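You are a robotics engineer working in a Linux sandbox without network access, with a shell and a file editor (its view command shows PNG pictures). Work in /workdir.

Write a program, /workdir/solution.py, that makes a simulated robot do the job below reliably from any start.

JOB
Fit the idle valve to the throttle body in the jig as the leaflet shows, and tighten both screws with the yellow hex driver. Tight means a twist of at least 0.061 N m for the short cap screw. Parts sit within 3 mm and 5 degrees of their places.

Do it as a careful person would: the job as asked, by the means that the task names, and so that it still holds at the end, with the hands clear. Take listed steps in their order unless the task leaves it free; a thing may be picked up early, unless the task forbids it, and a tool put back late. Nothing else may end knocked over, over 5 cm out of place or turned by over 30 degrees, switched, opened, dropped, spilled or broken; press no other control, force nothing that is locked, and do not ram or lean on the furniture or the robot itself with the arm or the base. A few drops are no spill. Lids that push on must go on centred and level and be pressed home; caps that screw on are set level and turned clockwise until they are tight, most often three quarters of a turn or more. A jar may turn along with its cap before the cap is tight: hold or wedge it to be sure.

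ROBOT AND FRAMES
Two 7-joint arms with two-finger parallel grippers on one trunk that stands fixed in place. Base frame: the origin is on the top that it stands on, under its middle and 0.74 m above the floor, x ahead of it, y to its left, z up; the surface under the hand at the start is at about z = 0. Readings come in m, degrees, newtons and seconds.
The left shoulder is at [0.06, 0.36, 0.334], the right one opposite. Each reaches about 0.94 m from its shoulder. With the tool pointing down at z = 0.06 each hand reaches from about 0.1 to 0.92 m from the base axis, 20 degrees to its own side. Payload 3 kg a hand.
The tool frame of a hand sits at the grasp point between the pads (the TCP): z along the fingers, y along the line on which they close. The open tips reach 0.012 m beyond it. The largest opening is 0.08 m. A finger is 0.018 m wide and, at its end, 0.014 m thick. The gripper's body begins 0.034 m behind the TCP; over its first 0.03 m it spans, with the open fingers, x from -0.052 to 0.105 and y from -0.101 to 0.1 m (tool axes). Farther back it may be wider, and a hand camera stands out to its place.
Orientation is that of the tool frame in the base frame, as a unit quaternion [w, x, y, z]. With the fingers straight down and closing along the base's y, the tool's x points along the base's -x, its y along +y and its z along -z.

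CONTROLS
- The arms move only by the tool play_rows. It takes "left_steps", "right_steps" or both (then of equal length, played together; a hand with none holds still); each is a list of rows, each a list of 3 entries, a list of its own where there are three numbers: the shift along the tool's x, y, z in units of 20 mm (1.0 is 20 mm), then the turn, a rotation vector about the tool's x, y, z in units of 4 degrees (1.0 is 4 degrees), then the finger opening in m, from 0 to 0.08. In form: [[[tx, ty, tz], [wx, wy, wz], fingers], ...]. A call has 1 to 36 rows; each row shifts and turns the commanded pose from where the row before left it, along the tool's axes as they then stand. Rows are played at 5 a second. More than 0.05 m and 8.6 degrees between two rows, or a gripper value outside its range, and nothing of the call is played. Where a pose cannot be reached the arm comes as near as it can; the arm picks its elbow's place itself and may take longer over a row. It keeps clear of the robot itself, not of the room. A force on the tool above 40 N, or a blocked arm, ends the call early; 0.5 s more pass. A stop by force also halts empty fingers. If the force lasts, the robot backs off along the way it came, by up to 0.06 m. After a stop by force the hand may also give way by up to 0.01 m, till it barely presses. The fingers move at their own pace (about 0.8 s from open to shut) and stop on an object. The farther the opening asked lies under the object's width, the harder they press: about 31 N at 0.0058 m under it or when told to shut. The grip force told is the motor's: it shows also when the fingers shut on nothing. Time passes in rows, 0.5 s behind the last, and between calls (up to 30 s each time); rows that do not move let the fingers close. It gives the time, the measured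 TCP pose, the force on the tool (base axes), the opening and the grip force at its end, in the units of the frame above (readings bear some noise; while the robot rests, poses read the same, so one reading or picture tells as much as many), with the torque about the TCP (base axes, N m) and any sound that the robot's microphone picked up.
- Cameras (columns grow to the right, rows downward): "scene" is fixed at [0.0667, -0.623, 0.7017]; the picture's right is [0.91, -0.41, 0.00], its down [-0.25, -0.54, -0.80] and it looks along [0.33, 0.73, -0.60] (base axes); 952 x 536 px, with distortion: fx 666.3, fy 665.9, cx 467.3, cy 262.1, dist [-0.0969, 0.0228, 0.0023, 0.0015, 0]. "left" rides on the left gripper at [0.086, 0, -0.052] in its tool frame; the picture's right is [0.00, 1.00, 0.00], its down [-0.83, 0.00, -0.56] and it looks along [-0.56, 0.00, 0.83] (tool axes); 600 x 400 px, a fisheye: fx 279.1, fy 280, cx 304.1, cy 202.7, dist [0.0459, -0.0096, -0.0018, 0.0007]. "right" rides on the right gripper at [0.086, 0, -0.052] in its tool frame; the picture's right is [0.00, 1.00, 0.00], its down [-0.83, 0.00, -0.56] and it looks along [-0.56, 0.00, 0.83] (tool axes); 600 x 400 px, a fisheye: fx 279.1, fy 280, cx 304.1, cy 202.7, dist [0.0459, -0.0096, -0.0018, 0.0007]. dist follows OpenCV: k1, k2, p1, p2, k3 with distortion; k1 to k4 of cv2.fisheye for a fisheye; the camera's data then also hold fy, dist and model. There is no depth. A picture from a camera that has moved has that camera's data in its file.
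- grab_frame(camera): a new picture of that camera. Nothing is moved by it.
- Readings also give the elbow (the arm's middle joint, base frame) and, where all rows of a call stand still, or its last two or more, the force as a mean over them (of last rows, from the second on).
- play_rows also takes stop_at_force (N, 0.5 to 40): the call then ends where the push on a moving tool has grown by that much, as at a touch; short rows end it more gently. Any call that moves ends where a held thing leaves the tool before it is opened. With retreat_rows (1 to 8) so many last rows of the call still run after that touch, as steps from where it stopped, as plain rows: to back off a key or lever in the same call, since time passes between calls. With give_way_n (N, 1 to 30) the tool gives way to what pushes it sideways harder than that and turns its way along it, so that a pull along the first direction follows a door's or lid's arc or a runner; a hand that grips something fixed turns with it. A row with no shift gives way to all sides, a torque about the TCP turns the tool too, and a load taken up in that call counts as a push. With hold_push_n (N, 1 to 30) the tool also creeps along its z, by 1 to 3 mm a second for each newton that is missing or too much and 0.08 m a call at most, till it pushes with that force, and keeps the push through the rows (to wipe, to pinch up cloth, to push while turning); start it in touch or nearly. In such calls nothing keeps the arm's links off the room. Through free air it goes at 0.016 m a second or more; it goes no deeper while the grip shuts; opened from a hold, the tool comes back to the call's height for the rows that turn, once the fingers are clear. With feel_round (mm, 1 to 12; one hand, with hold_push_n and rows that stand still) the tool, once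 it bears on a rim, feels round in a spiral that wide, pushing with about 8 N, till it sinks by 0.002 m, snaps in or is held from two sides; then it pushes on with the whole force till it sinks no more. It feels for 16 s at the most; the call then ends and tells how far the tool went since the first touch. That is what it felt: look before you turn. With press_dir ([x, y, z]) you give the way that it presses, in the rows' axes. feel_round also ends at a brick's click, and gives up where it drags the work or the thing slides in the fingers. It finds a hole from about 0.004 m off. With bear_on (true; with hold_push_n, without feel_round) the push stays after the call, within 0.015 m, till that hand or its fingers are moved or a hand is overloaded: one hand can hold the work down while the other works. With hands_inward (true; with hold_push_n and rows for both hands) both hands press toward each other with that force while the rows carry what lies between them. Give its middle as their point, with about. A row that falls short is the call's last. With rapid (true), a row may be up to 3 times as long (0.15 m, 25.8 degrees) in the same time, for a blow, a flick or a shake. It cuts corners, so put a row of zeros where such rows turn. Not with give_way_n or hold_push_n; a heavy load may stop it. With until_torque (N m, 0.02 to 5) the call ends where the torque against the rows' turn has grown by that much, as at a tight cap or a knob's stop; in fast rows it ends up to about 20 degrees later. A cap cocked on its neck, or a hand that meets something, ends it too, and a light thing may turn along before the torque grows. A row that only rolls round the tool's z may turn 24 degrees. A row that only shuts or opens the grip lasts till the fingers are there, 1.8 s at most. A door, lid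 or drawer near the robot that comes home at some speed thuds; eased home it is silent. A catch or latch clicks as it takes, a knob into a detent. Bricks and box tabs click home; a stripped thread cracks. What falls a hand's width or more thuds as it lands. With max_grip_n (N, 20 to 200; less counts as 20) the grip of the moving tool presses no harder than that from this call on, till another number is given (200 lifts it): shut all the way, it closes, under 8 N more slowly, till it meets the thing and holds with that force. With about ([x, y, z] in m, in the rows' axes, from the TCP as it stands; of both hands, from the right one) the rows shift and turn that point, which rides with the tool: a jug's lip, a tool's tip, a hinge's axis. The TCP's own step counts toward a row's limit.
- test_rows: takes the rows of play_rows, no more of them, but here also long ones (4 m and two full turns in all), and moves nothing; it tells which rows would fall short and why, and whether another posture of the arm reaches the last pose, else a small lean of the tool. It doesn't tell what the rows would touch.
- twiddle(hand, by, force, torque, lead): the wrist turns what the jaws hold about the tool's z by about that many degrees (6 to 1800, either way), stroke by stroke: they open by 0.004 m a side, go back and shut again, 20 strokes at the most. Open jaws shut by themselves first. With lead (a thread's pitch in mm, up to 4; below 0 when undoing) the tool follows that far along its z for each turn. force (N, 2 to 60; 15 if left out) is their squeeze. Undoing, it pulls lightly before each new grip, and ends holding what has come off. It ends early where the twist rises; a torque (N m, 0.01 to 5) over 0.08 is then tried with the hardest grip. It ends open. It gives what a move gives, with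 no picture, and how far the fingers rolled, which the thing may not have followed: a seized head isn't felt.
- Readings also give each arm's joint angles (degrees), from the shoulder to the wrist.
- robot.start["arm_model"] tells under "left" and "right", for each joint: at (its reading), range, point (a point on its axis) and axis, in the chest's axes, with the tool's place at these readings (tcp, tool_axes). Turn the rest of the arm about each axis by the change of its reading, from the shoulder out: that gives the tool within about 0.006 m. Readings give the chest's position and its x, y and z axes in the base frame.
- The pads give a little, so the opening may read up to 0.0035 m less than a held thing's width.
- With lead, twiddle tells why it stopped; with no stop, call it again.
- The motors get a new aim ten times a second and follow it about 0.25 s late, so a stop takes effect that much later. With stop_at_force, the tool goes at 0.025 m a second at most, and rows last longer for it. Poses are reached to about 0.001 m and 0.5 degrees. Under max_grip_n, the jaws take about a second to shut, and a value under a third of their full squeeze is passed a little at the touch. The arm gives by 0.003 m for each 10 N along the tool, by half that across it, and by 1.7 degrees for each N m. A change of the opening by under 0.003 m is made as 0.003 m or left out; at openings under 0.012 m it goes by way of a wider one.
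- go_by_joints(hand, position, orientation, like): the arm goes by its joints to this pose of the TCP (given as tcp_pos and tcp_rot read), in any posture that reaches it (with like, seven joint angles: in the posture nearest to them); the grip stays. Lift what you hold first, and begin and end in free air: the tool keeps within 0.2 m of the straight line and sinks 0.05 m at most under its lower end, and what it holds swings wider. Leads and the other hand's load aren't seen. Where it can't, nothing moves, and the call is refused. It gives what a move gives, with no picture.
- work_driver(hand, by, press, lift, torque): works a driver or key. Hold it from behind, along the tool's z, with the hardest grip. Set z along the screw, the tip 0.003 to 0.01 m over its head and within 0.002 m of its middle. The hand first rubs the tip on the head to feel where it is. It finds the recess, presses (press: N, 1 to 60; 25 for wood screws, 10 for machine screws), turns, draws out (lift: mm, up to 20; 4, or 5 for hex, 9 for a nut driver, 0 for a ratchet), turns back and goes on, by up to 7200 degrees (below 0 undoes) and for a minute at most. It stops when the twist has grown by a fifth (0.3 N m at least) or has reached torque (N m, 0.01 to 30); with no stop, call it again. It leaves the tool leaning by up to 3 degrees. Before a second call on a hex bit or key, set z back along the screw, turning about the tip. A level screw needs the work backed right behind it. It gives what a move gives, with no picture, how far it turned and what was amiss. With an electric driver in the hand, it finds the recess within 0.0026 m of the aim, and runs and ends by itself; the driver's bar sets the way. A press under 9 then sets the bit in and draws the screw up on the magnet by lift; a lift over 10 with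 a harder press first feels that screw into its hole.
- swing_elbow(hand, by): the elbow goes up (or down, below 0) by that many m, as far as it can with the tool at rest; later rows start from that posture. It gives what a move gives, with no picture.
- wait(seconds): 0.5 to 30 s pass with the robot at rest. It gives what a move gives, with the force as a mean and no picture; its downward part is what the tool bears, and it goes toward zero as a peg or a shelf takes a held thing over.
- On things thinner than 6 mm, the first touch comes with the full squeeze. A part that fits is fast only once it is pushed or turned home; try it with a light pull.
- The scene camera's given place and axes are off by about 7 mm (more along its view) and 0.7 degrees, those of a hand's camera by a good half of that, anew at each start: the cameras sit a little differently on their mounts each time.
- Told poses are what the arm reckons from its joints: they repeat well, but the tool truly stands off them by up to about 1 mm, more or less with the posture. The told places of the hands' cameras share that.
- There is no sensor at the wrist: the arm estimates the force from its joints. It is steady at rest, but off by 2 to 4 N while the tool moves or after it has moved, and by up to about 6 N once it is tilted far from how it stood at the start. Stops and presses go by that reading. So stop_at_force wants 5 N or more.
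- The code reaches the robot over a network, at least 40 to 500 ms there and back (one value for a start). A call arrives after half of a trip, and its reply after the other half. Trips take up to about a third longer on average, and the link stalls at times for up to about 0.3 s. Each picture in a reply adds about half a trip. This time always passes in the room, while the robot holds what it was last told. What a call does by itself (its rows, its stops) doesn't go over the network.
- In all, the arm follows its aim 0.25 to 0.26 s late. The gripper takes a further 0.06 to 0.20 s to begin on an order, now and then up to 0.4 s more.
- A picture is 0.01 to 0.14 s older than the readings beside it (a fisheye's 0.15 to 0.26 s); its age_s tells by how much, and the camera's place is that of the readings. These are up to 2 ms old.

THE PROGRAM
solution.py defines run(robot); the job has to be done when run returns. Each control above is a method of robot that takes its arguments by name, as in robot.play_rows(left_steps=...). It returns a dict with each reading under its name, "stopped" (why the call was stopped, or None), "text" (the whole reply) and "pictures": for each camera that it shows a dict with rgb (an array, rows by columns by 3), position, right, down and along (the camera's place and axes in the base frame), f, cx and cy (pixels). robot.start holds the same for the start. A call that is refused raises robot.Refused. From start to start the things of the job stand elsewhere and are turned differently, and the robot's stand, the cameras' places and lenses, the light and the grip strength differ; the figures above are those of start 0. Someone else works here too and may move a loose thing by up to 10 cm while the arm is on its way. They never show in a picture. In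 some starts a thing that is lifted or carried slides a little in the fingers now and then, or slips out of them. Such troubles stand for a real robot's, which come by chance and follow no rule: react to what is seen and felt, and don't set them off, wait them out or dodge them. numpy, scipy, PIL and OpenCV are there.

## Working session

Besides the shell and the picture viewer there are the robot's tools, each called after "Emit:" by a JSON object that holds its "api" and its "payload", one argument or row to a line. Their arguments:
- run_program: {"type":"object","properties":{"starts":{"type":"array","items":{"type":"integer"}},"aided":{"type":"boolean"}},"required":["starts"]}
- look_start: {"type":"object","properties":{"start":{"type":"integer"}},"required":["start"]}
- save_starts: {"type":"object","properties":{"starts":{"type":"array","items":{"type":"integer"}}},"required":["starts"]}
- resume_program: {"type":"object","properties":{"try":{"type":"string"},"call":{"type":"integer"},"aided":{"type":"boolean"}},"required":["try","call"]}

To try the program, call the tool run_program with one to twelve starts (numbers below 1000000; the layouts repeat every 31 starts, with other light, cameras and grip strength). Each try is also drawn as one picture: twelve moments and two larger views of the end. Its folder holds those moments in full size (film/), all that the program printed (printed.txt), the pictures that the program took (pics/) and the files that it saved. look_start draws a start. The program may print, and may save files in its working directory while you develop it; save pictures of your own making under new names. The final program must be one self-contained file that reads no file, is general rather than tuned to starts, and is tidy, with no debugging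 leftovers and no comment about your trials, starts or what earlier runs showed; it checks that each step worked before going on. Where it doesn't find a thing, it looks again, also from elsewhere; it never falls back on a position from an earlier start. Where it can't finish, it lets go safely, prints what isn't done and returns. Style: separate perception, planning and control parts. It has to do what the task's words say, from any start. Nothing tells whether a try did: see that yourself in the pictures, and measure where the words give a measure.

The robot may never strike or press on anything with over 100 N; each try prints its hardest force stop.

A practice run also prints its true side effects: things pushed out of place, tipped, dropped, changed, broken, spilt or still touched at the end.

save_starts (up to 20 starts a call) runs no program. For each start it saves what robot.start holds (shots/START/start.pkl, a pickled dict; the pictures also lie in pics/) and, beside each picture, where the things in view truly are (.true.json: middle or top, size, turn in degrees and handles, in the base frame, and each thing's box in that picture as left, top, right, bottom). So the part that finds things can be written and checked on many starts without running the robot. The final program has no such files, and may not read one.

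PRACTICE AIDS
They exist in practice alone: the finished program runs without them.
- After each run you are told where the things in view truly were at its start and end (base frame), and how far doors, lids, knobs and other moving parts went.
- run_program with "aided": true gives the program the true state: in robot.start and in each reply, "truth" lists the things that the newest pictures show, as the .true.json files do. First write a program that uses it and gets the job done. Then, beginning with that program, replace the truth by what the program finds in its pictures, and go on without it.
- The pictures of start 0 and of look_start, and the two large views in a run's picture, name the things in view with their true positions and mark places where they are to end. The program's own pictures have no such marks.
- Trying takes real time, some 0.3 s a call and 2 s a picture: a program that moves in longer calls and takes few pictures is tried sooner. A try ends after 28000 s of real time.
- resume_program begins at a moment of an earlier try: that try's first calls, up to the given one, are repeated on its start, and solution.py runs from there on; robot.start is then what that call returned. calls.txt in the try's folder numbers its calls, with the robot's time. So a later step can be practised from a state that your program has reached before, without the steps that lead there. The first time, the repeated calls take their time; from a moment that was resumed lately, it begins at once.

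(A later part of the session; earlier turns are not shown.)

```bash
cd /workdir && cat src/b_models.py; cat w/devtail.py; cat w/cat.py
```

```text
# ======================================================================================
# Models: the parts, the fixtures and the hand. Solids with a colour are looked for in
# pictures; those without one are only kept clear of.
# ======================================================================================

def lozenge():
    points = np.vstack([circle(18.5, corners=64), circle(9, 24), circle(9, -24)]).astype(np.float32)
    return cv2.convexHull(points)[:, 0]


# Each part has its origin at its lower end and its z upward, as it stands when fitted.
SLIDE = Thing("slide", [rod(8, (0, 23.8), "brass"), hole(3, (0, 0, 23.8))], 1.5 * MM)
MOTOR = Thing("motor", [rod(1.6, (0, 8.5), "any"), rod(7.6, (8.5, 14.4), "black"), rod(15.4, (14.4, 18.3), "any"),
                        rod(11.4, (18.3, 41.8), "brass"), rod(9.4, (41.8, 60), "black")], 2 * MM)
PLATE = Thing("plate", [Solid(lozenge(), 0, 4 * MM, "black"), hole(11.8, (0, 0, 4), "any"),
                        hole(2.7, (24, 0, 4), "any"), hole(2.7, (-24, 0, 4), "any")], 2 * MM)
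SCREW = Thing("screw", [rod(2.45, (0, 15.8), "steel"), rod(4.1, (15.8, 20.8), "any"), hole(2.3, (0, 0, 20.8), "any")], 1.2 * MM)
DRIVER = Thing("driver", [rod(2.1, (0, 66), "black"), rod(8, (66, 78), "any"), rod(12, (78, 85), None, corners=6),
                          rod(15.5, (85, 147), "brass", corners=6), rod(11, (147, 151.9), None, corners=6),
                          hole(8.5, (0, 0, 152), "black")], 3 * MM)

# How a loose part may rest (degrees by which its axis leans), and the colour that gives it away.
RESTS = {"slide": (0, 90, 180), "motor": (0, 99, 180), "plate": (0,), "screw": (84,), "driver": (90,)}
TELLTALE = {"slide": "brass", "motor": "brass", "plate": "black", "screw": "steel", "driver": "brass"}


@dataclass(frozen=True)
class Neck:
    """A stretch by which a part can be held. Heights are in mm along the part's own z."""
    width: float
    span: tuple
    bare: tuple                         # the pads keep above the first height, and better above the second
    top: float                          # the palm keeps above this height
    spins: range = range(0, 360, 15)    # about its z, which put its y on the line that the pads close on
    leans: range = range(-84, 85, 14)   # of the fingers against its z
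    slack: float = 2.8                  # how much less than its width the opening may read


NECKS = {
    "slide": [Neck(16, (0, 23.8), (8, 13), 23.8)],
    "motor": [Neck(18.8, (41.8, 60), (43, 44), 60), Neck(22.8, (18.3, 41.8), (20, 22), 60)],
    "plate": [Neck(37, (0, 4), (-2.5, -2), 42, range(0, 360, 180), range(-12, 13, 6))],
    "screw": [Neck(8.2, (15.8, 20.8), (6, 11), 20.8)],
    "driver": [Neck(31, (90, 145), (86, 87), 152, slack=7)],
}
WORKING_GRIP = Neck(27, (113, 132), (86, 87), 152, range(0, 360, 60), range(1))

# The fixtures are bolted down in one pattern. Its origin lies on the table, under the valve's bore.
BOSS_TOP, POST_TOP, POST_Y = 101.5, 105.4, 24.1     # mm
PLATE_TOP, STAND_TOP = (POST_TOP + 4) * MM, 50 * MM
STAND = shift(np.array([40, -260, 4]) * MM) @ turn(Z, 90)   # the driver's pose in its stand
JIG = Thing("jig", [
    box((-50.3, 63.7), (-85, 85), (0, 12), "base"),
    *[rod(6.4, (12, 13), "metal", (x, y, 0)) for x in (-41, 56) for y in (-76.2, 76.2)],
    *[rod(5, (13, 18), None, (x, y, 0), corners=8) for x in (-41, 56) for y in (-76.2, 76.2)],
    box((34, 49), (-35, 35), (12, 72), "any"),
    box((27, 34), (-31, 31), (16, 74)),
    rod(24, (-25, 27), None, (0, 0, 46), X, 16), rod(20, (-41, -25), None, (0, 0, 46), X, 16),
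    rod(9, (-31, 39), None, (-10, 0, 46), Y, 12), rod(18.5, (39, 47), None, (-10, 0, 46), Y, 16),
    rod(5, (47, 51), None, (-10, 0, 46), Y, 8),
    box((-26, 6), (-44, -30), (34, 58)), box((-40, -26), (-43, -31), (39, 52)),
    rod(16.1, (62, BOSS_TOP), "metal"), hole(8.2, (0, 0, BOSS_TOP)),
    *[rod(6.6, (50, POST_TOP), "metal", (0, y, 0)) for y in (-POST_Y, POST_Y)],
    *[hole(2.45, (0, y, POST_TOP)) for y in (-POST_Y, POST_Y)],
], 2.5 * MM)
HOLDERS = Thing("holders", [
    box((7, 53), (148, 292), (0, 3), "metal"), box((7, 53), (164.5, 275.5), (3, 21), "metal"),
    hole(8.3, (30, 185, 21)), hole(8.3, (30, 255, 21)),
    box((-94, -46), (152, 248), (0, 3), "metal"),
    box((-90, -50), (181, 186), (3, 14), "metal"), box((-90, -50), (214, 219), (3, 14), "metal"),
    box((-90, -50), (-252, -148), (0, 3), "metal"), box((-90, -50), (-236.5, -163.5), (3, 20), "metal"),
    hole(2.8, (-70, -222, 20)), hole(2.8, (-70, -178, 20)),
    box((20, 60), (-291, -229), (0, 3), "metal"), box((20, 60), (-275, -245), (3, 50), "metal"),
    hole(2.8, (40, -260, 50)),
    *[rod(4.2, (3, 6.5), None, (x, y, 0), corners=8) for x, ys in (
        (30, (156, 284)), (-70, (160, 240, -156, -244)), (40, (-237, -283))) for y in ys],
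])

# The leaflet leans back along its x from its lower edge, whose middle is its origin.
LEAFLET = Thing("leaflet", [Solid(np.array(profile) * MM, -half * MM, half * MM, colour, turn(X, 90))
                            for profile, half, colour in (([(0, 0), (3, 0), (152, 265), (149, 265)], 210, "any"),
                                                          ([(1, 0), (193, 0), (153, 264), (150, 264)], 209, None))], 8 * MM)
TABLE = Thing("table", [box((-1500, 1500), (-1500, 1500), (-300, 0))])
MAST = Thing("mast", [rod(50, (0, 1000), corners=12), box((-90, 85), (-50, 50), (0, 30))])
LOW_AIR = Thing("low air", [box((100, 1000), (-900, 900), (0, 275))])

SIDES = ("left", "right")
CAMERA = aligned(np.array([-0.5627, 0, 0.8266]), (0.086, 0, -0.052), Y)
WIDE_OPEN = 0.08
PAD = np.array([[x, 0, z] for x in (-9, 9) for z in (-7, 12)]) * MM
PALM = Thing("palm", [
    box((-22, 22), (-101, 101), (-60, -34)), box((-32, 32), (-101, 101), (-100, -55)),
    box((-52, -22), (-17, 17), (-85, -42)), box((67, 105), (-15, 15), (-81, -48)),
    box((30, 80), (-10, 10), (-105, -65)), rod(45, (-160, -100), corners=12),
    rod(30, (-147, -103), at=(42, 42, 0), corners=12),
])


@functools.lru_cache(maxsize=None)
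def fingers(opening):
    half = max(opening / 2 / MM, 0.01)
    return Thing("fingers", [solid for way in (-1, 1) for solid in (
        box((-9, 9), (way * half, way * (half + 14)), (-7, 12)),
        box((-10.5, 10.5), (way * (half + 4), way * (half + 19)), (-15, -7)),
        box((-10.5, 10.5), (way * (half + 4), way * (half + 26)), (-34, -15)))])


def limb(start, end, radius):
    """A stretch of an arm, with some room to spare at both ends."""
    length = np.linalg.norm(end - start)
    return Solid(circle(radius / MM, corners=12), -0.7 * radius, length + 0.7 * radius, None, aligned(end - start, start))




# ---- development logging (not part of the final program) ----
import time as _time, pickle as _pickle, builtins as _b, traceback as _tb
_LOG=open('log.txt','w'); _S=dict(n=0,pic=0,link=None,job=None,views=[])
def L(*a):
    t=_S['link'].readings['t'] if _S['link'] else 0
    _LOG.write('[c%d t%.0f r%.0f] '%(_S['n'],t,_time.time()-_T0)+' '.join(str(x) for x in a)+'\n'); _LOG.flush()
_T0=_time.time()
def print(*a):
    if not str(a[0]).startswith('Done'): _b.print(*[str(x)[:110] for x in a])
    L('PRINT',*a); _S['setbacks']=_S.get('setbacks',0)+str(a[0]).startswith(('Setback','Looking'))
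    if str(a[0]).startswith('Done'): _checkpoint()
def _checkpoint():
    j=_S['job']; _S['done']=_S.get('done',0)+1
    _S.setdefault('checkpoints',[]).append(dict(n=_S['n'],done=_S['done'],mounts={k:v.tolist() for k,v in j.scout.mounts.items()},scene={k:[(t.name,t.pose.tolist()) for t in getattr(j.scene,k)] for k in ('fixtures','others','loose','fitted')}))
np.set_printoptions(precision=2,suppress=True,linewidth=220)
def _p6(T): return np.r_[T[:3,3]*1000,np.degrees(Rotation.from_matrix(T[:3,:3]).as_rotvec())].round(2)
def _rel(T):
    f=_S['job'].scene.fixtures; T=inverse(f[0].pose)@T if f else T
    return '%s ax%s x%.0f'%((T[:3,3]*1000).round(2),np.degrees(T[:3,2]).round(1),np.degrees(np.arctan2(T[1,0],T[0,0])))
def _wrap(owner,name,after):
    old=owner[name] if isinstance(owner,dict) else getattr(owner,name)
    def new(*a,**k):
        t0=_time.time(); r=old(*a,**k)
        try: after(r,_time.time()-t0,*a,**k)
        except Exception: L('LOGERR',_tb.format_exc()[-400:])
        return r
    if isinstance(owner,dict): owner[name]=new
    else: setattr(owner,name,new)
def _call(r,dt,self,control,**k):
    _S['n']+=1; _S['link']=self
    if r and 'asked' not in r: L('STOP',control,r[:300])
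    _S['late']=_time.time()-_T0>_S.get('cap',1500) or _S.get('setbacks',0)>_S.get('most',5)
_wrap(Link,'call',_call)
_oldcall=Link.call
def _capped(self,*a,**k):
    if _S.get('late'): raise SystemError('dev cap')
    return _oldcall(self,*a,**k)
Link.call=_capped
def _sinit(self,*a): Exception.__init__(self,*a); L('  raised',str(a[0])[:200])
Setback.__init__=_sinit
_oldhop=Arm.hop
def _hop(self,pose,posture):
    try: _oldhop(self,pose,posture)
    except Refusal: L('REFUSED',self.side,np.degrees(self.hand.posture).round(1).tolist(),np.degrees(posture).round(1).tolist(),'other',np.degrees(_S['job'].crew.other(self.side).hand.posture).round().tolist(),(self.pose[:3,3]*1000).round(),(pose[:3,3]*1000).round()); raise
Arm.hop=_hop
def _pic(r,dt,self,camera): _S['n']+=1; _S['pic']+=1; _S['last']=r
_wrap(Link,'picture',_pic)
def _snap(v,dt,self,arm):
    v.n=_S['n']; p=dict(_S['last']); p.pop('rgb')
    _S['views'].append(dict(p,n=v.n,side=arm.side,tool=arm.pose,gap=arm.gap,mount=self.mounts[arm.side],other=self.crew.other(arm.side).hand.posture,ogap=self.crew.other(arm.side).gap))
_wrap(Scout,'snap',_snap)
def _tile(v,things,ctr,rad,size=300):
    u=v.project(ctr); r=rad/np.linalg.norm(v.eye-ctr)*279; k=size/2/r
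    im=cv2.warpAffine(v.image,np.array([[-1/k,0,u[0]+r],[0,-1/k,u[1]+r]]),(size,size),flags=cv2.INTER_CUBIC|cv2.WARP_INVERSE_MAP)
    im=np.ascontiguousarray(np.clip(255*(im.clip(0)/215.)**.75,0,255).astype(np.uint8))
    for j,t in enumerate(things):
        for q in (u+r-v.outline(t,[o for o in things if o is not t])[1])*k:
            if np.abs(q).max()<5000: cv2.circle(im,(int(round(q[0])),int(round(q[1]))),1,(255,0,0) if j==0 else (0,255,0),-1)
    cv2.putText(im,'%d%s'%(getattr(v,'n',0),v.side[0]),(3,14),0,.5,(255,255,0)); return im
def _save(tag,views,things,ctr,rad):
    cv2.imwrite('d%04d_%s.jpg'%(_S['n'],tag),np.hstack([_tile(v,things,ctr,rad) for v in views[:3]])[:,:,::-1],[1,88])
def _dump(tag,**k):
    def enc(x):
        if isinstance(x,View): return ('view',x.n,x.pose)
        if isinstance(x,Thing): return ('thing',x.name,x.pose)
        if isinstance(x,(list,tuple)): return [enc(y) for y in x]
        return x
    _S.setdefault('dumps',[]).append(dict({a:enc(b) for a,b in k.items()},tag=tag,n=_S['n']))
def _held(r,dt,held,tool,views,fixtures,fitted,screens,doubt):
    L('held',held.name,'like %.2f'%r[1],'views',len(views),'at',_rel(r[0].pose),'change',_p6(inverse(held.pose)@r[0].pose),'%.1fs'%dt)
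    _save('held_'+held.name,views,[r[0]]+fixtures+fitted,apply(r[0].pose,.006*Z),.04 if held.name!='screw' else .025); _dump('held',held=held,found=r[0],tool=tool,views=views,things=fixtures+fitted+screens)
_wrap(globals(),'find_held',_held)
def _seated(r,dt,part,rise,views,fixtures,fitted,screens):
    L('seated',part.name,'like %.2f'%r[1],'at',_rel(r[0].pose),'%.1fs'%dt)
    _save('seat_'+part.name,views,[r[0]]+fixtures+fitted,r[0].middle,.04 if part.name!='driver' else .09); _dump('seated',part=part,found=r[0],views=views,things=fixtures+fitted+screens)
_wrap(globals(),'find_seated',_seated)
def _bore(r,dt,slide,views):
    ring=apply(slide.pose,np.column_stack([circle(5.8,corners=24),np.full(24,.0238)]))
    L('in bore',r,[round(float(sample(v.tones['brass'],v.project(ring)).mean()),2) for v in views],'hole %.2f'%hole_seen(slide,views,[])); _save('bore',views,[slide],slide.middle+.012*Z,.03)
_wrap(globals(),'slide_in_bore',_bore)
def _exam(r,dt,model,spot,views,fixtures,screens):
    L('   examine',model.name,'%.2f'%r[0],((r[1].middle-fixtures[0].pose[:3,3])*1000).round(),'tilt %.0f'%angle(r[1].pose[:3,2],Z),len(views)); _S['ev']=views; _S['es']=screens
_wrap(globals(),'examine',_exam)
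def _insp(r,dt,self,model,guess):
    L('inspect',model.name,r and _rel(r.pose),'%.0fs'%dt); _save('insp_'+model.name,_S['ev'],[r or guess],(r or guess).middle,.025+.5*model.bounds[1][2]*(model is not SCREW)); _dump('inspect',guess=guess,found=r,views=_S['ev'],things=_S['es'])
_wrap(Scout,'_inspect',_insp)
_wrap(Scout,'last_look',lambda r,dt,self,arm,part:L('last look',r*1000,'like %.2f'%_S.get('like',0)))
_wrap(globals(),'likeness',lambda r,dt,*a,**k:_S.update(like=float(np.max(r))))
_wrap(globals(),'agreement',lambda r,dt,*a:L('agreement %.2f'%r))
_wrap(globals(),'match_footprint',lambda r,dt,*a:L('footprint %.2f'%r[0],_p6(r[1])))
_wrap(globals(),'hole_seen',lambda r,dt,*a:L('   hole %.2f'%r))
_wrap(Scout,'find_fixtures',lambda r,dt,self:L('bench',_p6(self.scene.bench),'mounts',[_p6(m) for m in self.mounts.values()],'leaflet',_p6(self.scene.others[0].pose),'%.0fs'%dt))
_wrap(Scout,'_take_stock',lambda r,dt,self,views:(L('stock',[(t.name,(t.middle*1000).round().tolist()) for t in self.scene.loose],'%.0fs'%dt),_dump('stock',views=views,things=self.scene.solid)))
def _plan(r,dt,self,part,*a):
    L('plan',part.name,r and (r.pick.side,'cost %.1f'%r.cost,'open %.0f'%(r.opening*1000),'grip',_p6(r.grip)[:3],'lean %.0f'%np.degrees(np.arctan2(-r.grip[0,2],-r.grip[2,2])),'tilt %.0f'%angle(r.pick.poses[1][:3,2],-Z),'pickcost %.1f'%r.pick.cost),'%.0fs'%dt)
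_wrap(Fitter,'plan',_plan); _wrap(Fitter,'_plan_to_free',_plan)
_wrap(Fitter,'choose_seat',lambda r,dt,*a:L('seat',_rel(r[0].pose),'cost %.1f'%r[1].cost,'%.0fs'%dt))
_wrap(Crew,'travel',lambda r,dt,self,c:L('   travel',c.side,(c.poses[0][:3,3]*1000).round(),'cost %.1f'%c.cost,np.degrees(self.arms[c.side].hand.posture).round(),'off %.0f'%np.abs(np.degrees(self.arms[c.side].hand.posture-c.posture)).max(),'%.1fs'%dt))
def _where(a): return ('held '+_rel(a.held.pose) if a.load else 'tcp '+_rel(a.pose))+' err'+str((a.pose[:3,3]-a.aim[:3,3])*1000)+' F'+str(a._reading('contact_force'))+' gap %.1f'%(a.gap*1000)
_wrap(Arm,'feel',lambda r,dt,self,*a,**k:L('  feel left %.1f'%(r*1000),'STOPPED' if self.link.readings['stopped'] else '',_where(self)))
_wrap(Arm,'grip',lambda r,dt,self,o:L('  grip %.1f -> %.1f'%(o*1000,self.gap*1000),self._reading('grip_force')))
_wrap(Arm,'roll',lambda r,dt,self,d,**k:L('  roll %.0f'%d,r,_where(self),'tw %.2f'%self.twisting,'J7 %.0f'%self._reading('joint angles')[6]))
_wrap(Arm,'move',lambda r,dt,self,*p,**k:L('  move',_where(self)) if self.load else None)
_wrap(Tightener,'_enter',lambda r,dt,self:L('entered yaw %.0f'%self.yaw,'nudge',self.nudge*1000,'top %.1f'%(self.head[2]*1000),'depth %.1f'%(self.depth*1000),'%.0fs'%dt))
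_wrap(Tightener,'_line_up',lambda r,dt,self:L('lined up bias',self.bias*1000,'load',_p6(self.arm.load.pose)[:3],'screw',_rel(self.screw.pose)))
_wrap(Tightener,'_feel_head',lambda r,dt,self:L('felt head %.1f'%(self.head[2]*1000)))
_wrap(Tightener,'_proves_tight',lambda r,dt,self,idle:L('proof',r,'idle %.2f'%idle,'head %.1f'%(self.head[2]*1000)))
def run(robot):
    job=_S['job']=Job(robot)
    try: _S.get('main',Job.run)(job)
    except SystemError: _b.print('DEV CAP')
    finally:
        L('END',_tb.format_exc()[-1500:]); _b.print('steps',_S.get('done'),'calls',_S['n'],'pics',_S['pic'],'t %.0f real %.0f'%(job.crew.link.readings['t'],_time.time()-_T0))
        _pickle.dump(dict(views=_S['views'],dumps=_S.get('dumps',[]),checkpoints=_S.get('checkpoints'),start={k:v for k,v in robot.start.items() if k!='pictures'}),open('dev.pkl','wb'))
import sys,cv2,glob,numpy as np
run=sys.argv[1]; ims=[]
for n in sys.argv[2:]:
    for f in sorted(glob.glob(f'/workdir/runs/{run}/d{n}*.jpg')):
        im=cv2.imread(f); ims+=[im[:,k:k+300] for k in range(0,im.shape[1],300)]
w=min(len(ims),5 if len(ims) in (5,9,10) or len(ims)>12 else 4)
while len(ims)%w: ims.append(0*ims[0])
cv2.imwrite('/workdir/w/a.jpg',np.vstack([np.hstack(ims[i:i+w]) for i in range(0,len(ims),w)]),[1,90])
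```

```bash
cd /workdir && python3 w/cat.py 029_start47 0211 0222 0238 0267 0281 0299 0331 0406
```

```text
(no output)
```

View /workdir/w/a.jpg

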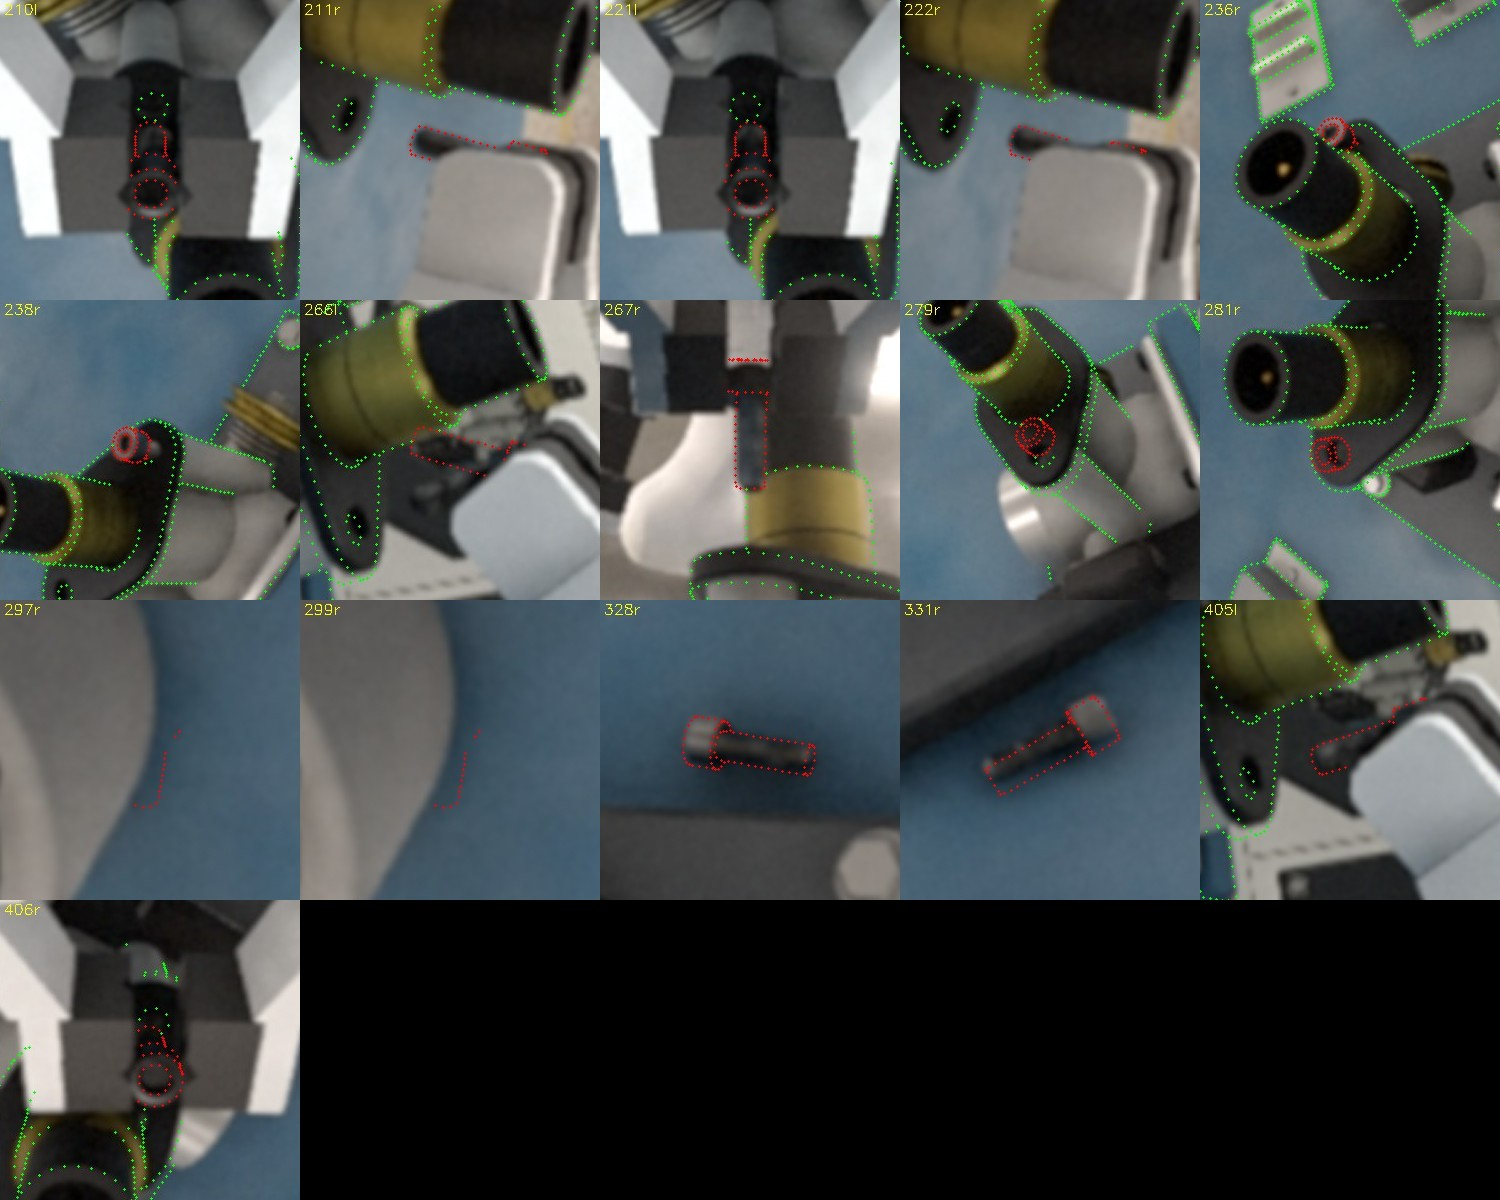

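```bash
cd /workdir && cat src/c_perception.py
```

```text
# ======================================================================================
# Perception
# ======================================================================================

def ramp(values, none, full):
    return np.clip((values - none) / (full - none), 0, 1)


def sample(image, pixels):
    flat = pixels.reshape(-1, pixels.shape[-2], 2).astype(np.float32)
    values = cv2.remap(image, flat, None, cv2.INTER_LINEAR, borderMode=cv2.BORDER_REPLICATE)
    return values.reshape(pixels.shape[:-1] + image.shape[2:])


class View:
    """A hand camera's picture, with its fisheye lens, its pose and what of the robot stands in its way."""

    def __init__(self, picture, side, mount=np.eye(4), screens=()):
        axes = Rotation.from_matrix(np.column_stack([picture[name] for name in ("right", "down", "along")]))
        self.side, self.screens = side, list(screens)
        self.pose = frame(axes.as_matrix(), picture["position"]) @ mount
        self.focal, self.centre = np.array([picture["f"], picture["fy"]]), np.array([picture["cx"], picture["cy"]])
        self.bend = np.r_[picture["dist"][::-1], 1]
        self.image = cv2.GaussianBlur(np.asarray(picture["rgb"], np.float32), (0, 0), 0.6)

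    @property
    def eye(self):
        return self.pose[:3, 3]

    def scale(self, point):
        """The size of a pixel at that point."""
        return np.linalg.norm(point - self.eye) / self.focal[0]

    def project(self, points):
        local = (points - self.eye) @ self.pose[:3, :3]
        aside = np.hypot(local[..., :1], local[..., 1:2]) + 1e-12
        slant = np.arctan2(aside, local[..., 2:])
        stretch = slant * np.polyval(self.bend, np.minimum(slant, 1.4) ** 2) / aside
        return self.centre + self.focal * local[..., :2] * stretch

    def ground(self, pixels, height=0.0):
        """Where the rays through these pixels come down to a height."""
        flat = (pixels - self.centre) / self.focal
        slant = bent = np.linalg.norm(flat, axis=-1, keepdims=True) + 1e-12
        for _ in range(6):
            slant = bent / np.polyval(self.bend, slant ** 2)
        rays = np.concatenate([np.sin(slant) * flat / bent, np.cos(slant)], -1) @ self.pose[:3, :3].T
        return self.eye + rays * (height - self.eye[2]) / np.minimum(rays[..., 2:], -0.02)

    def frames(self, pixels):
        """Whether pixels lie in the useful part of the picture; the palm fills its lowest rows."""
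        rows = pixels[..., 1]
        return (rows > 4) & (rows < 0.88 * len(self.image)) & (np.linalg.norm(pixels - self.centre, axis=-1) < 280)

    def sees(self, points, screens):
        seen = self.frames(self.project(points))
        for screen in self.screens + list(screens):
            seen[seen] = ~screen.hides(points[seen], self.eye)
        return seen

    def outline(self, thing, screens):
        """The points of a thing's outline that are in sight, in its frame, with their pixels and normals."""
        points, tangents = thing.outline(self.eye)
        seen = self.sees(apply(thing.pose, points), screens)
        points, tangents = points[seen], tangents[seen]
        pixels = self.project(apply(thing.pose, points))
        along = self.project(apply(thing.pose, points + 0.1 * MM * tangents)) - pixels
        return points, pixels, unit(along[:, ::-1] * [-1, 1] + 1e-12)

    def edges(self, thing, screens, span):
        """For the points of its outline: the picture's best edge within span pixels, and how clear it is."""
        points, pixels, normals = self.outline(thing, screens)
        if not len(points):
            return points, normals, np.zeros(0), np.zeros(0)
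        steps = np.arange(-span - 1, span + 1.01, 0.5)
        profiles = sample(self.image, pixels[:, None] + steps[:, None] * normals[:, None])
        slopes = np.linalg.norm(profiles[:, 3:] - profiles[:, :-3], axis=2)
        steps = (steps[3:] + steps[:-3]) / 2
        peaks = (slopes[:, 1:-1] >= slopes[:, :-2]) & (slopes[:, 1:-1] > slopes[:, 2:])
        clarity = peaks * slopes[:, 1:-1] / (slopes[:, 1:-1] + 25)
        best = (clarity * np.exp(-0.5 * (steps[1:-1] / span) ** 2)).argmax(1)
        rows = np.arange(len(best))
        before, peak, after = (slopes[rows, best + k] for k in range(3))
        offsets = steps[best + 1] + np.clip(0.25 * (after - before) / (2 * peak - before - after + 1e-6), -0.25, 0.25)
        return points, normals, (pixels * normals).sum(1) + offsets, clarity[rows, best] ** 2

    def blueness(self):
        red, _, blue = cv2.split(cv2.GaussianBlur(self.image, (0, 0), 0.6))
        return (blue - red) / (blue + red + 20)

    def tones(self):
        """For colours of the models, how well each pixel has them. Black counts against the table's light."""
        red, green, blue = cv2.split(self.image)
        light = self.image.mean(2)
        table = np.median(light[self.blueness > 0.15]) if (self.blueness > 0.15).any() else light.mean()
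        brass = ramp((red + green - 2 * blue) / (red + green + 2 * blue + 40), 0.05, 0.16)
        black = ramp(light / table, 0.7, 0.45) * ramp(self.blueness, 0.28, 0.18) * (1 - brass)
        return {"brass": brass, "black": black}

    def mark_steel(self, fixtures):
        """Add the tone of steel that lies about.

        Steel mirrors the room, so it shows only as something small that differs from its background
        and is not one of the fixtures' own edges, holes or bolts.
        """
        window = 1 + 2 * int(np.clip(12 * MM / self.scale(self.ground(self.centre)), 7, 24))
        around = cv2.medianBlur(self.image.round().astype(np.uint8), window).astype(np.float32)
        differs = np.abs(self.image - around).mean(2) / (around.mean(2) + 15)
        steel = ramp(cv2.morphologyEx(differs, cv2.MORPH_CLOSE, np.ones((3, 3))), 0.06, 0.2) * (1 - self.tones["brass"])
        known = np.zeros(self.image.shape[:2], np.uint8)
        for thing in fixtures:
            points, pixels, normals = self.outline(thing, [other for other in fixtures if other is not thing])
            lengths = 0.6 * thing.grain * self.focal[0] / np.linalg.norm(apply(thing.pose, points) - self.eye, axis=1)
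            along = normals[:, ::-1] * [-1, 1] * lengths[:, None]
            cv2.polylines(known, np.stack([pixels - along, pixels + along], 1).round().astype(np.int32), False, 1, 3)
            for corner in (corner for solid in thing.solids if solid.colour == "metal" and len(solid.polygon) == 4
                           for corner in apply(thing.pose, solid.corners[4:])):
                cv2.circle(known, self.project(corner).round().astype(int), int(5 * MM / self.scale(corner)), 1, -1)
        self.tones["steel"] = steel * (1 - cv2.morphologyEx(known, cv2.MORPH_CLOSE, np.ones((5, 5))))

    def ridges(self):
        """Each pixel's edge direction, as a doubled angle, with a length from 0 (no edge) to 1."""
        across, down = (cv2.Sobel(self.image, -1, *way, scale=1 / 8) for way in ((1, 0), (0, 1)))
        terms = [(across ** 2 - down ** 2).sum(2), (2 * across * down).sum(2), (across ** 2 + down ** 2).sum(2)]
        cosine, sine, power = (cv2.GaussianBlur(term, (0, 0), 0.7) for term in terms)
        return np.dstack([cosine, sine]) / (power + 3 * np.median(power) + 3)[..., None]


class Slack:
    """Leave for things or views to move, all by one twist in their own frames, by about so many mm and degrees."""

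    def __init__(self, movers, millimetres, degrees):
        self.movers = movers
        self.spread = np.r_[np.ones(3) * millimetres * MM, np.ones(3) * np.radians(degrees)] + 1e-7
        self.total = np.zeros(6)


def adjust(views, things, screens, slacks, spans):
    """Move what has slack till the things' outlines lie on the edges in the pictures."""
    spreads = np.concatenate([slack.spread for slack in slacks])
    for span in spans:
        matches = [(view, thing, *view.edges(thing, [other for other in things + screens if other is not thing], span))
                   for view in views for thing in things]
        for _ in range(3):
            stiffness, pull = np.eye(len(spreads)), -np.concatenate([slack.total for slack in slacks]) / spreads
            for view, thing, points, normals, edges, weights in matches:
                points = apply(thing.pose, points)
                across = (view.project(points + np.vstack([0 * X, X, Y, Z])[:, None] * 1e-5) * normals).sum(2)
                misses, gradients = edges - across[0], (across[1:] - across[0]).T / 1e-5
                jacobian = np.zeros((len(points), len(slacks), 6))
                for (k, slack), (mover, sign) in itertools.product(enumerate(slacks), ((thing, 1), (view, -1))):
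                    if mover in slack.movers:
                        axes, levers = sign * mover.pose[:3, :3], points - mover.pose[:3, 3]
                        jacobian[:, k] = np.hstack([gradients @ axes, np.cross(levers, gradients) @ axes])
                jacobian = jacobian.reshape(len(points), len(spreads)) * spreads
                weighted = jacobian.T * 3 * weights / (1 + (misses / (0.3 * span)) ** 2)
                stiffness += weighted @ jacobian
                pull += weighted @ misses
            for slack, step in zip(slacks, (np.linalg.solve(stiffness, pull) * spreads).reshape(-1, 6)):
                slack.total += step
                for mover in slack.movers:
                    mover.pose = mover.pose @ twist(step)


def wobbles(views, millimetres=0.4):
    """Each view's pose is a little off, by the posture of its arm."""
    return [Slack([view], millimetres, 0.08) for view in views]


def match_footprint(views, things, yaws):
    """The pose at which the footprint of things best fits what covers the blue table, and how well."""
    cell = 4 * MM
    xs, ys = np.arange(-0.1, 1.0, cell), np.arange(-0.9, 0.8, cell)
    spots = grid(xs, ys, [3 * MM]).reshape(len(xs), len(ys), 3)
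    covered = np.full(spots.shape[:2], np.nan, np.float32)
    for view in views:
        seen = view.sees(spots.reshape(-1, 3), []).reshape(covered.shape)
        cover = 2 * ramp(sample(view.blueness, view.project(spots)), 0.2, 0.08) - 1
        covered = np.fmin(covered, np.where(seen, cover, np.nan))
    covered = np.nan_to_num(covered).astype(np.float32)
    half = int(max(np.linalg.norm(thing.corners[:, :2], axis=1).max() for thing in things) / cell) + 5
    steps = np.arange(-half, half + 1) * cell
    stencil = grid(steps, steps, [1.5 * MM])
    best = (-1, None)
    for yaw in yaws:
        distances = np.min([thing.at(turn(Z, yaw)).distance(stencil, 0.02) for thing in things], 0)
        inside, rim = (distances < 0) & (distances > -0.03), (distances > 0) & (distances < 0.02)
        weights = (inside / inside.sum() - rim / rim.sum()).reshape(len(steps), -1).astype(np.float32) / 2
        scores = cv2.filter2D(covered, -1, weights, borderType=cv2.BORDER_CONSTANT)
        scores[(spots[..., 0] < 0.15) | (spots[..., 0] > 0.7) | (np.abs(spots[..., 1]) > 0.5)] = -1
        if scores.max() > best[0]:
            best = (scores.max(), shift(spots.reshape(-1, 3)[scores.argmax()] * [1, 1, 0]) @ turn(Z, yaw))
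    return best


def calibrate(views, fixtures, screens, spans):
    """Fit the fixtures and the two cameras' mounts together. Gives the change of each mount."""
    mounts = {side: Slack([view for view in views if view.side == side], (5, 5, 8), 0.5) for side in SIDES}
    slacks = [Slack(fixtures, (10, 10, 0.3), (0, 0, 3)), *mounts.values()]
    adjust(views, fixtures, screens, slacks, spans)
    adjust(views, fixtures, screens, slacks + wobbles(views), (2.5, 2, 1.5))
    return {side: twist(slack.total) for side, slack in mounts.items()}


def edge_match(view, pixels, normals):
    """Up to 1, how well the picture's edges run through these pixels, across their normals."""
    doubled = np.column_stack([normals[:, 0] ** 2 - normals[:, 1] ** 2, 2 * normals.prod(1)])
    return (sample(view.ridges, pixels) * doubled).sum(-1).mean(-1)


def agreement(views, thing, screens):
    """How well a thing's outline lies on the edges of the pictures that show enough of it."""
    outlines = [(view, *view.outline(thing, screens)[1:]) for view in views]
    return np.mean([edge_match(*outline) for outline in outlines if len(outline[1]) > 30] or [0])


def likeness(thing, views, screens, shifts=np.zeros((1, 3))):
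    """From 0 to 1, how much the pictures look like the thing, in its edges and colours, after each shift."""
    edges, tones, weights = [], [], []
    for view in views:
        points, pixels, normals = view.outline(thing, screens)
        patches, colours = thing.patches(view.eye)
        patches = apply(thing.pose, patches)
        telling = np.isin(colours, list(view.tones))
        seen = view.sees(patches, screens) & telling
        if len(points) < 12 or (telling.any() and not seen.any()):
            continue
        moves = (view.project(thing.middle + shifts) - view.project(thing.middle))[:, None]
        edges.append(edge_match(view, pixels + moves, normals))
        shares = {colour: sample(view.tones[colour], view.project(patches[seen & (colours == colour)]) + moves).mean(1)
                  for colour in set(colours[seen])}
        counts = [np.sqrt((seen & (colours == colour)).sum()) for colour in shares]
        tones.append(np.average(list(shares.values()), 0, counts) if shares else np.ones(len(shifts)))
        weights.append(len(points) * (seen.sum() / telling.sum() if shares else 1) / view.scale(thing.middle))
    if not weights:
        return np.zeros(len(shifts))
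    return np.average(edges, 0, weights).clip(0) * np.average(tones, 0, weights)


def best_match(guesses, views, screens, shifts, doubts=(0, 0)):
    """The guesses, each after its best shift, the likeliest first. Doubts discount guesses and shifts."""
    scores = np.array([likeness(guess, views, screens, shifts) for guess in guesses])
    scores *= np.exp(-np.add.outer(*np.atleast_1d(*doubts)))
    return [guesses[k].at(shift(shifts[scores[k].argmax()]) @ guesses[k].pose) for k in np.argsort(-scores.max(1))]


def floor_under(points, fixtures):
    """The height of the table, or of the flat top of a fixture, under each point."""
    heights = np.zeros(len(points))
    for thing in fixtures:
        local = apply(inverse(thing.pose), points)
        for solid in thing.solids:
            if solid.colour in ("metal", "base") and len(solid.polygon) == 4:
                over = ((local > solid.bounds[0]) & (local < solid.bounds[1]))[:, :2].all(1)
                heights[over] = np.maximum(heights[over], thing.pose[2, 3] + solid.high)
    return heights


def laid(model, spot, lean, yaw):
    """A part that rests on a spot, with its middle over it."""
    turned = model.at(turn(Z, yaw) @ turn(X, lean))
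    return model.at(shift(spot - turned.middle * [1, 1, 0] - turned.corners[:, 2].min() * Z) @ turned.pose)


def suspects(model, views, fixtures, screens, middle, reach):
    """Spots within reach of middle where a part's telltale colour shows in the pictures, the best first."""
    size = model.bounds[1] - model.bounds[0]
    cell = max(MM, max(reach) / 300)
    xs, ys = (np.arange(centre - half, centre + half, cell) for centre, half in zip(middle, reach))
    spots = grid(xs, ys, [0])
    spots[:, 2] = floor_under(spots, fixtures)
    above = spots + size.min() * 0.6 * Z
    total, weight = np.zeros(len(spots)), np.zeros(len(spots))
    for view in views:
        sharpness = view.sees(above, screens) / ((above - view.eye) ** 2).sum(1)
        tone = sample(view.tones[TELLTALE[model.name]], view.project(above).reshape(len(xs), len(ys), 2))
        total, weight = total + sharpness * tone.ravel(), weight + sharpness
    for thing in fixtures:
        total[thing.hides(spots, thing.middle + 20 * Z)] = 0
    chart = cv2.GaussianBlur((total / (weight + 1e-6)).reshape(len(xs), len(ys)), (0, 0), 0.35 * size[1] / cell)
    window = np.ones((2 * int(0.4 * min(size.max(), 0.04) / cell) + 1,) * 2, np.uint8)
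    peaks = np.flatnonzero((chart == cv2.dilate(chart, window)) & (chart > 0.1))
    peaks = peaks[np.argsort(-chart.flat[peaks])]
    return spots[peaks], chart.flat[peaks]


def settle(thing, views, screens):
    """Fit a resting part's pose to the pictures."""
    upward = np.abs(thing.pose[2, :3]) > 0.7
    slack = Slack([thing], np.where(upward, 0.6, 3), np.where(upward, 8, 1 if upward[2] else 4))
    views = [copy.copy(view) for view in views]
    adjust(views, [thing], screens, [slack, *wobbles(views, 0.25)], (4, 3, 2, 1.5))


def merit(thing, views, screens):
    """The likeness of a resting part. Seams and shadows lose by running on beyond its ends."""
    if abs(min(other.distance(thing.shell(3 * MM), 0.01).min() for other in [TABLE, *screens])) > 2.5 * MM:
        return 0.0
    if any(other.hides(thing.middle[None], thing.middle + Z)[0] for other in screens):
        return 0.0
    along = thing.pose[:3, 2] * [1, 1, 0] * thing.bounds[1][2]
    scores = likeness(thing, views, screens, np.array([0 * along, along, -along]))
    return scores[0] - (scores[1:].max() if abs(thing.pose[2, 2]) < 0.5 else 0)


def examine(model, spot, views, fixtures, screens):
    """The pose near a spot in which a resting part best explains the pictures, and its likeness."""
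    size = model.bounds[1] - model.bounds[0]
    probe = spot + size.min() * Z + np.array([X, -X, Y, -Y]) * size.min() / 2
    views = sorted(views, key=lambda view: view.scale(spot) / (view.sees(probe, screens).mean() + 0.01))[:3]
    reach = 0.3 * size.max() + 2 * MM
    steps = np.arange(-reach, reach, max(1.5 * views[0].scale(spot), reach / 10))
    shifts = grid(steps, steps, [0])
    nearby = spot + grid(*[np.linspace(-0.4, 0.4, 15)] * 2, [0]) * size[0]
    guesses = [laid(model, np.r_[spot[:2], height], lean, yaw)
               for height in {spot[2], floor_under(nearby, fixtures).max()} for lean in RESTS[model.name]
               for yaw in (range(0, 180, 8) if model is PLATE else range(0, 360, 12) if lean % 180 else [0])]
    guesses = best_match(guesses, views, screens, shifts)[:4]
    for thing in guesses:
        settle(thing, views, screens)
    return max(((merit(thing, views, screens), thing) for thing in guesses), key=lambda guess: guess[0])


def hole_seen(slide, views, screens):
    """Above 0 where the pictures show the slide's hole at its upper end, below 0 at its lower, else 0."""
    length, votes = SLIDE.bounds[1][2], []
    rings = np.array([np.column_stack([circle(radius, corners=12), np.zeros(12)]) for radius in (0.8, 1.6, 2.4, 6)])
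    for view, (height, way) in itertools.product(views, ((length, 1), (0, -1))):
        points = apply(slide.pose, rings + height * Z)
        facing = unit(view.eye - points[0, 0]) @ slide.pose[:3, 2] * way
        if facing > 0.5 and view.scale(points[0, 0]) < 0.9 * MM and view.sees(np.vstack(points), screens).mean() > 0.8:
            light = sample(view.image, view.project(points)).mean(2)
            votes.append(way * np.clip(0.62 - np.percentile(light[:3], 20) / np.median(light[3]), -0.3, 0.3))
    return np.mean(votes) if votes else 0.0


def slide_in_bore(slide, views):
    """Whether the pictures show brass, with a hole in it, where the slide's top belongs."""
    ring = apply(slide.pose, np.column_stack([circle(5.8, corners=24), np.full(24, SLIDE.bounds[1][2])]))
    brass = max(sample(view.tones["brass"], view.project(ring)).mean() for view in views)
    return brass > 0.3 and hole_seen(slide, views, []) > 0


def register(views, fixtures, fitted, screens, loose=()):
    """Bring close views into line with the fixtures, and loose slacks with the views. A fitted plate may turn."""
    slacks = [Slack([part], 0, (0, 0, 2)) for part in fitted if part.name == "plate"] + list(loose)
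    things = fixtures + fitted + [slack.movers[0] for slack in loose]
    adjust(views, things, screens, slacks + wobbles(views, 0.4 if loose else 0.8), (3, 2, 1.5) if loose else (5, 3, 2))


def find_held(held, tool, views, fixtures, fitted, screens, doubt):
    """Where a held part truly is, and its likeness.

    It is taken to have slid or swung between the pads only where that fits better by the factor doubt.
    """
    register(views, fixtures, fitted, screens + [held])
    things, pivot = fixtures + fitted + screens, tool @ shift(8 * MM * Z)
    guesses = [held.at(held.pose)]
    if len(views) > 1:
        lever = np.linalg.norm(held.corners - pivot[:3, 3], axis=1).max()
        swings, slides = np.arange(-8, 9), grid(np.arange(-7, 8), (-1, 0, 1), np.arange(-6, 12)) * MM
        swung = [held.at(pivot @ turn(Y, np.degrees(swing * 1.5 * MM / lever)) @ inverse(pivot) @ held.pose) for swing in swings]
        doubts = np.abs(swings) / 20, np.linalg.norm(slides, axis=1) / 0.04
        guesses += best_match(swung, views, things, slides @ tool[:3, :3].T, doubts)[:3]
    scores = []
    for guess in guesses:
        own = [copy.copy(view) for view in views]
        register(own, fixtures, fitted, screens, [Slack([guess], 1, (0.5, 1, 1))])
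        shown = sum(len(view.outline(guess, things)[0]) for view in own)
        scores.append((likeness(guess, own, things)[0], np.sqrt(shown)))
    best = np.argmax(np.prod(scores, 1) * ([doubt] + [score > 0.3 for score, _ in scores[1:]]))
    return guesses[best], scores[best][0]


def find_seated(part, rise, views, fixtures, fitted, screens):
    """Where a part truly is that should be in its seat or stuck up to rise above it, and its likeness."""
    register(views, fixtures, fitted, screens + [part])
    shifts = grid(np.arange(-2, 3) * MM, np.arange(-2, 3) * MM, np.arange(-MM, rise, MM))
    part = best_match([part], views, fixtures + fitted + screens, shifts, (0, np.linalg.norm(shifts, axis=1) / 0.1))[0]
    register(views, fixtures, fitted, screens, [Slack([part], 1.5, (1.5, 1.5, 4))])
    return part, likeness(part, views, fixtures + fitted + screens)[0]
```

```bash
cd /workdir && cat w/lib.py | head -80; cat w/t12.py; cat w/ed.py
```

```text
import pickle,glob,os,sys,time,json
_parts=[f for f in ('a_geometry','b_models','c_perception','d_planning','e_control','f_job') if os.path.exists(f'/workdir/src/{f}.py')]
for _f in _parts: exec(compile(open(f'/workdir/src/{_f}.py').read(),f'/workdir/src/{_f}.py','exec'))
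np.set_printoptions(precision=3,suppress=True,linewidth=200)
def data(run): return pickle.load(open(glob.glob(f'/workdir/runs/{run}/data.pkl')[0],'rb'))
def bright(im,g=0.8): return np.clip(255*(im/215.)**g,0,255).astype(np.uint8)
def mont(ims,w,path='/workdir/w/a.jpg',k=1):
    ims=list(ims)
    while len(ims)%w: ims.append(0*ims[0])
    im=np.vstack([np.hstack(ims[i:i+w]) for i in range(0,len(ims),w)])
    if im.ndim==3: im=im[:,:,::-1]
    cv2.imwrite(path,cv2.resize(im,None,fx=k,fy=k,interpolation=cv2.INTER_CUBIC) if k!=1 else im,[1,90])
def overlay(v,things,ctr=None,rad=None,size=480,allsolids=False,grain=None,hide=True,g=0.75,col=(255,0,0)):
    img=v.image
    if ctr is None:
        k=1.5; u=np.array([300,200.]); r=np.array([300,200.]); sz=(900,600)
    else:
        u=v.project(ctr); r=np.ones(2)*rad/np.linalg.norm(v.eye-ctr)*279; k=size/2/r[0]; sz=(size,size)
    M=np.array([[-1/k,0,u[0]+r[0]],[0,-1/k,u[1]+r[1]]]); im=cv2.warpAffine(img,M,sz,flags=cv2.INTER_CUBIC|cv2.WARP_INVERSE_MAP)
    im=np.ascontiguousarray(bright(im.clip(0),g))
    for t in things:
        t2=Thing('x',[copy.copy(s) for s in t.solids],grain or t.grain).at(t.pose)
        if allsolids:
            for s in t2.solids: s.colour='any'
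        P,_=t2.outline(v.eye); P=apply(t.pose,P)
        for o in things:
            if o is not t and hide: P=P[~o.hides(P,v.eye)]
        for q in ((u+r-v.project(P))*k):
            if np.abs(q).max()<5000: cv2.circle(im,(int(round(q[0])),int(round(q[1]))),1,col,-1)
    return im
def tru(d,name): return [t for t in d['truth'] if name in t['name']]
def true_leaflet(d):
    t=tru(d,'leaflet')[0]; return LEAFLET.at(shift(np.array(t['centre'])*[1,1,0])@turn(Z,t['yaw']+90)@shift([-0.0965,0,0]))
def runs(pat='02[4-9]'): return sorted(os.path.basename(os.path.dirname(f)) for f in glob.glob(f'/workdir/runs/{pat}*/data.pkl'))
def mkviews(d,mounts=None):
    P=Planner(d['start']); out=[]
    for p in d['pics']:
        o='left' if p['side']=='right' else 'right'
        scr=[fingers(round(p['gap'],3)).at(p['tool']),MAST]+[c.pedestal for c in P.chains.values()]+P.bulk(Hand(o,p['other'],0.08))
        v=View(p,p['side'],mounts[p['side']] if mounts else np.eye(4),scr); v.tag=p['tag']; out.append(v)
    return out
def p6(T): return np.r_[T[:3,3]*1000,np.degrees(Rotation.from_matrix(T[:3,:3]).as_rotvec())].round(2)
def calibrated(r):
    d=data(r); c=pickle.load(open(f'/workdir/runs/{r}/cal.pkl','rb')); return d,mkviews(d,c['M']),[JIG.at(c['bench']),HOLDERS.at(c['bench']),LEAFLET.at(c['leaf'])]
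from PIL import Image
MODELS={t.name:t for t in (SLIDE,MOTOR,PLATE,SCREW,DRIVER,JIG,HOLDERS,LEAFLET)}
class Dev:
    def __init__(s,run):
        s.run=run; s.d=pickle.load(open(f'/workdir/runs/{run}/dev.pkl','rb')); s.P=Planner(s.d['start']); s.by={v['n']:v for v in s.d['views']}; s.dumps=s.d['dumps']
        s.trunk=[MAST]+[c.pedestal for c in s.P.chains.values()]
    def view(s,n):
        p=dict(s.by[n]); fs=sorted((f for f in glob.glob(f'/workdir/runs/{s.run}/pics/*.png') if not os.path.basename(f).startswith('000')),key=lambda f:int(os.path.basename(f).split('_')[0]))
        f=[fs[-len(s.by):][list(s.by).index(n)]]; assert p['side'] in f[0]
        p['rgb']=np.array(Image.open(f[0]).convert('RGB')); o='left' if p['side']=='right' else 'right'
        v=View(p,p['side'],p['mount'],[fingers(round(p['gap'],3)).at(p['tool']),*s.trunk,*s.P.bulk(Hand(o,p['other'],p['ogap']))]); v.n=n; v.tool=p['tool']; return v
    def dec(s,x):
        if isinstance(x,tuple) and x and x[0]=='view': return s.view(x[1])
        if isinstance(x,tuple) and x and x[0]=='thing': return MODELS[x[1]].at(x[2])
        if isinstance(x,list): return [s.dec(y) for y in x]
        return x
    def get(s,tag,name=None):
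        for d in s.dumps:
            if d['tag']==tag and (name is None or name in [v[1] for k,v in d.items() if k in('held','part','guess')]): yield {k:s.dec(v) for k,v in d.items()}
    def scene(s,done):
        c=[c for c in s.d['checkpoints'] if c['done']==done][0]
        return {k:[MODELS[n].at(np.array(p)) for n,p in v] for k,v in c['scene'].items()}
exec(open('/workdir/w/lib.py').read())
_am=np.argmax; LOG=[]
def am(a,*k,**kw):
    if np.ndim(a)==1 and len(a)<=4: LOG.append(np.array(a))
    return _am(a,*k,**kw)
np.argmax=am
rng=np.random.default_rng(0)
def split(d):
    th=d['things']; return th[:2],[t for t in th[2:] if t.name in('slide','motor','plate','screw')],[t for t in th[2:] if t.name in('leaflet','driver')]
for run,name,idx in (('027_start1','slide',[0]),('027_start1','motor',[0,1]),('027_start1','plate',[0,1]),('027_start47','slide',[0,1]),('027_start47','motor',[0]),('027_start47','plate',[0,1]),('027_start47','screw',[0,1,4]),('028_start47','screw',[0,1,2,5,9])):
    D=Dev(run); ds=[d for d in D.dumps if d['tag']=='held' and d['held'][1]==name]
    for i in idx:
        if i>=len(ds): continue
        out=[]
        for pert in (None,(0,0,4,0),(3,0,0,0),(0,0,2,8)):
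            d={k:D.dec(v) for k,v in ds[i].items()}; vs=sorted(d['views'],key=lambda v:apart(v.tool,d['tool'])); held=d['held']; tool=d['tool']
            if pert and len(vs)<2: break
            h=held
            if pert:
                pv=tool@shift(8*MM*Z); h=held.at(pv@shift(-np.array(pert[:3])*MM)@turn(Y,-pert[3])@inverse(pv)@held.pose)
            f,s=find_held(h,tool,vs,*split(d),1.0); c=p6(inverse(held.pose)@f.pose)
            out.append('%s %.2f r%.2f'%(c[[0,1,2,4]].round(1),s,LOG[-1][1:].max()/LOG[-1][0] if len(LOG[-1])>1 else 0))
        print(run[2:],name,d['n'],' | '.join(out))
G,M,C,D,E,F=[f'/workdir/src/{n}.py' for n in ('a_geometry','b_models','c_perception','d_planning','e_control','f_job')]; T='/workdir/w/devtail.py'
def sub(path,old,new,count=1):
    s=open(path).read(); assert s.count(old)>=1,(path,old[:60]); open(path,'w').write(s.replace(old,new,count))
def between(path,a,b,new):
    s=open(path).read(); i=s.index(a); j=s.index(b,i) if b else len(s); open(path,'w').write(s[:i]+new+s[j:])
```

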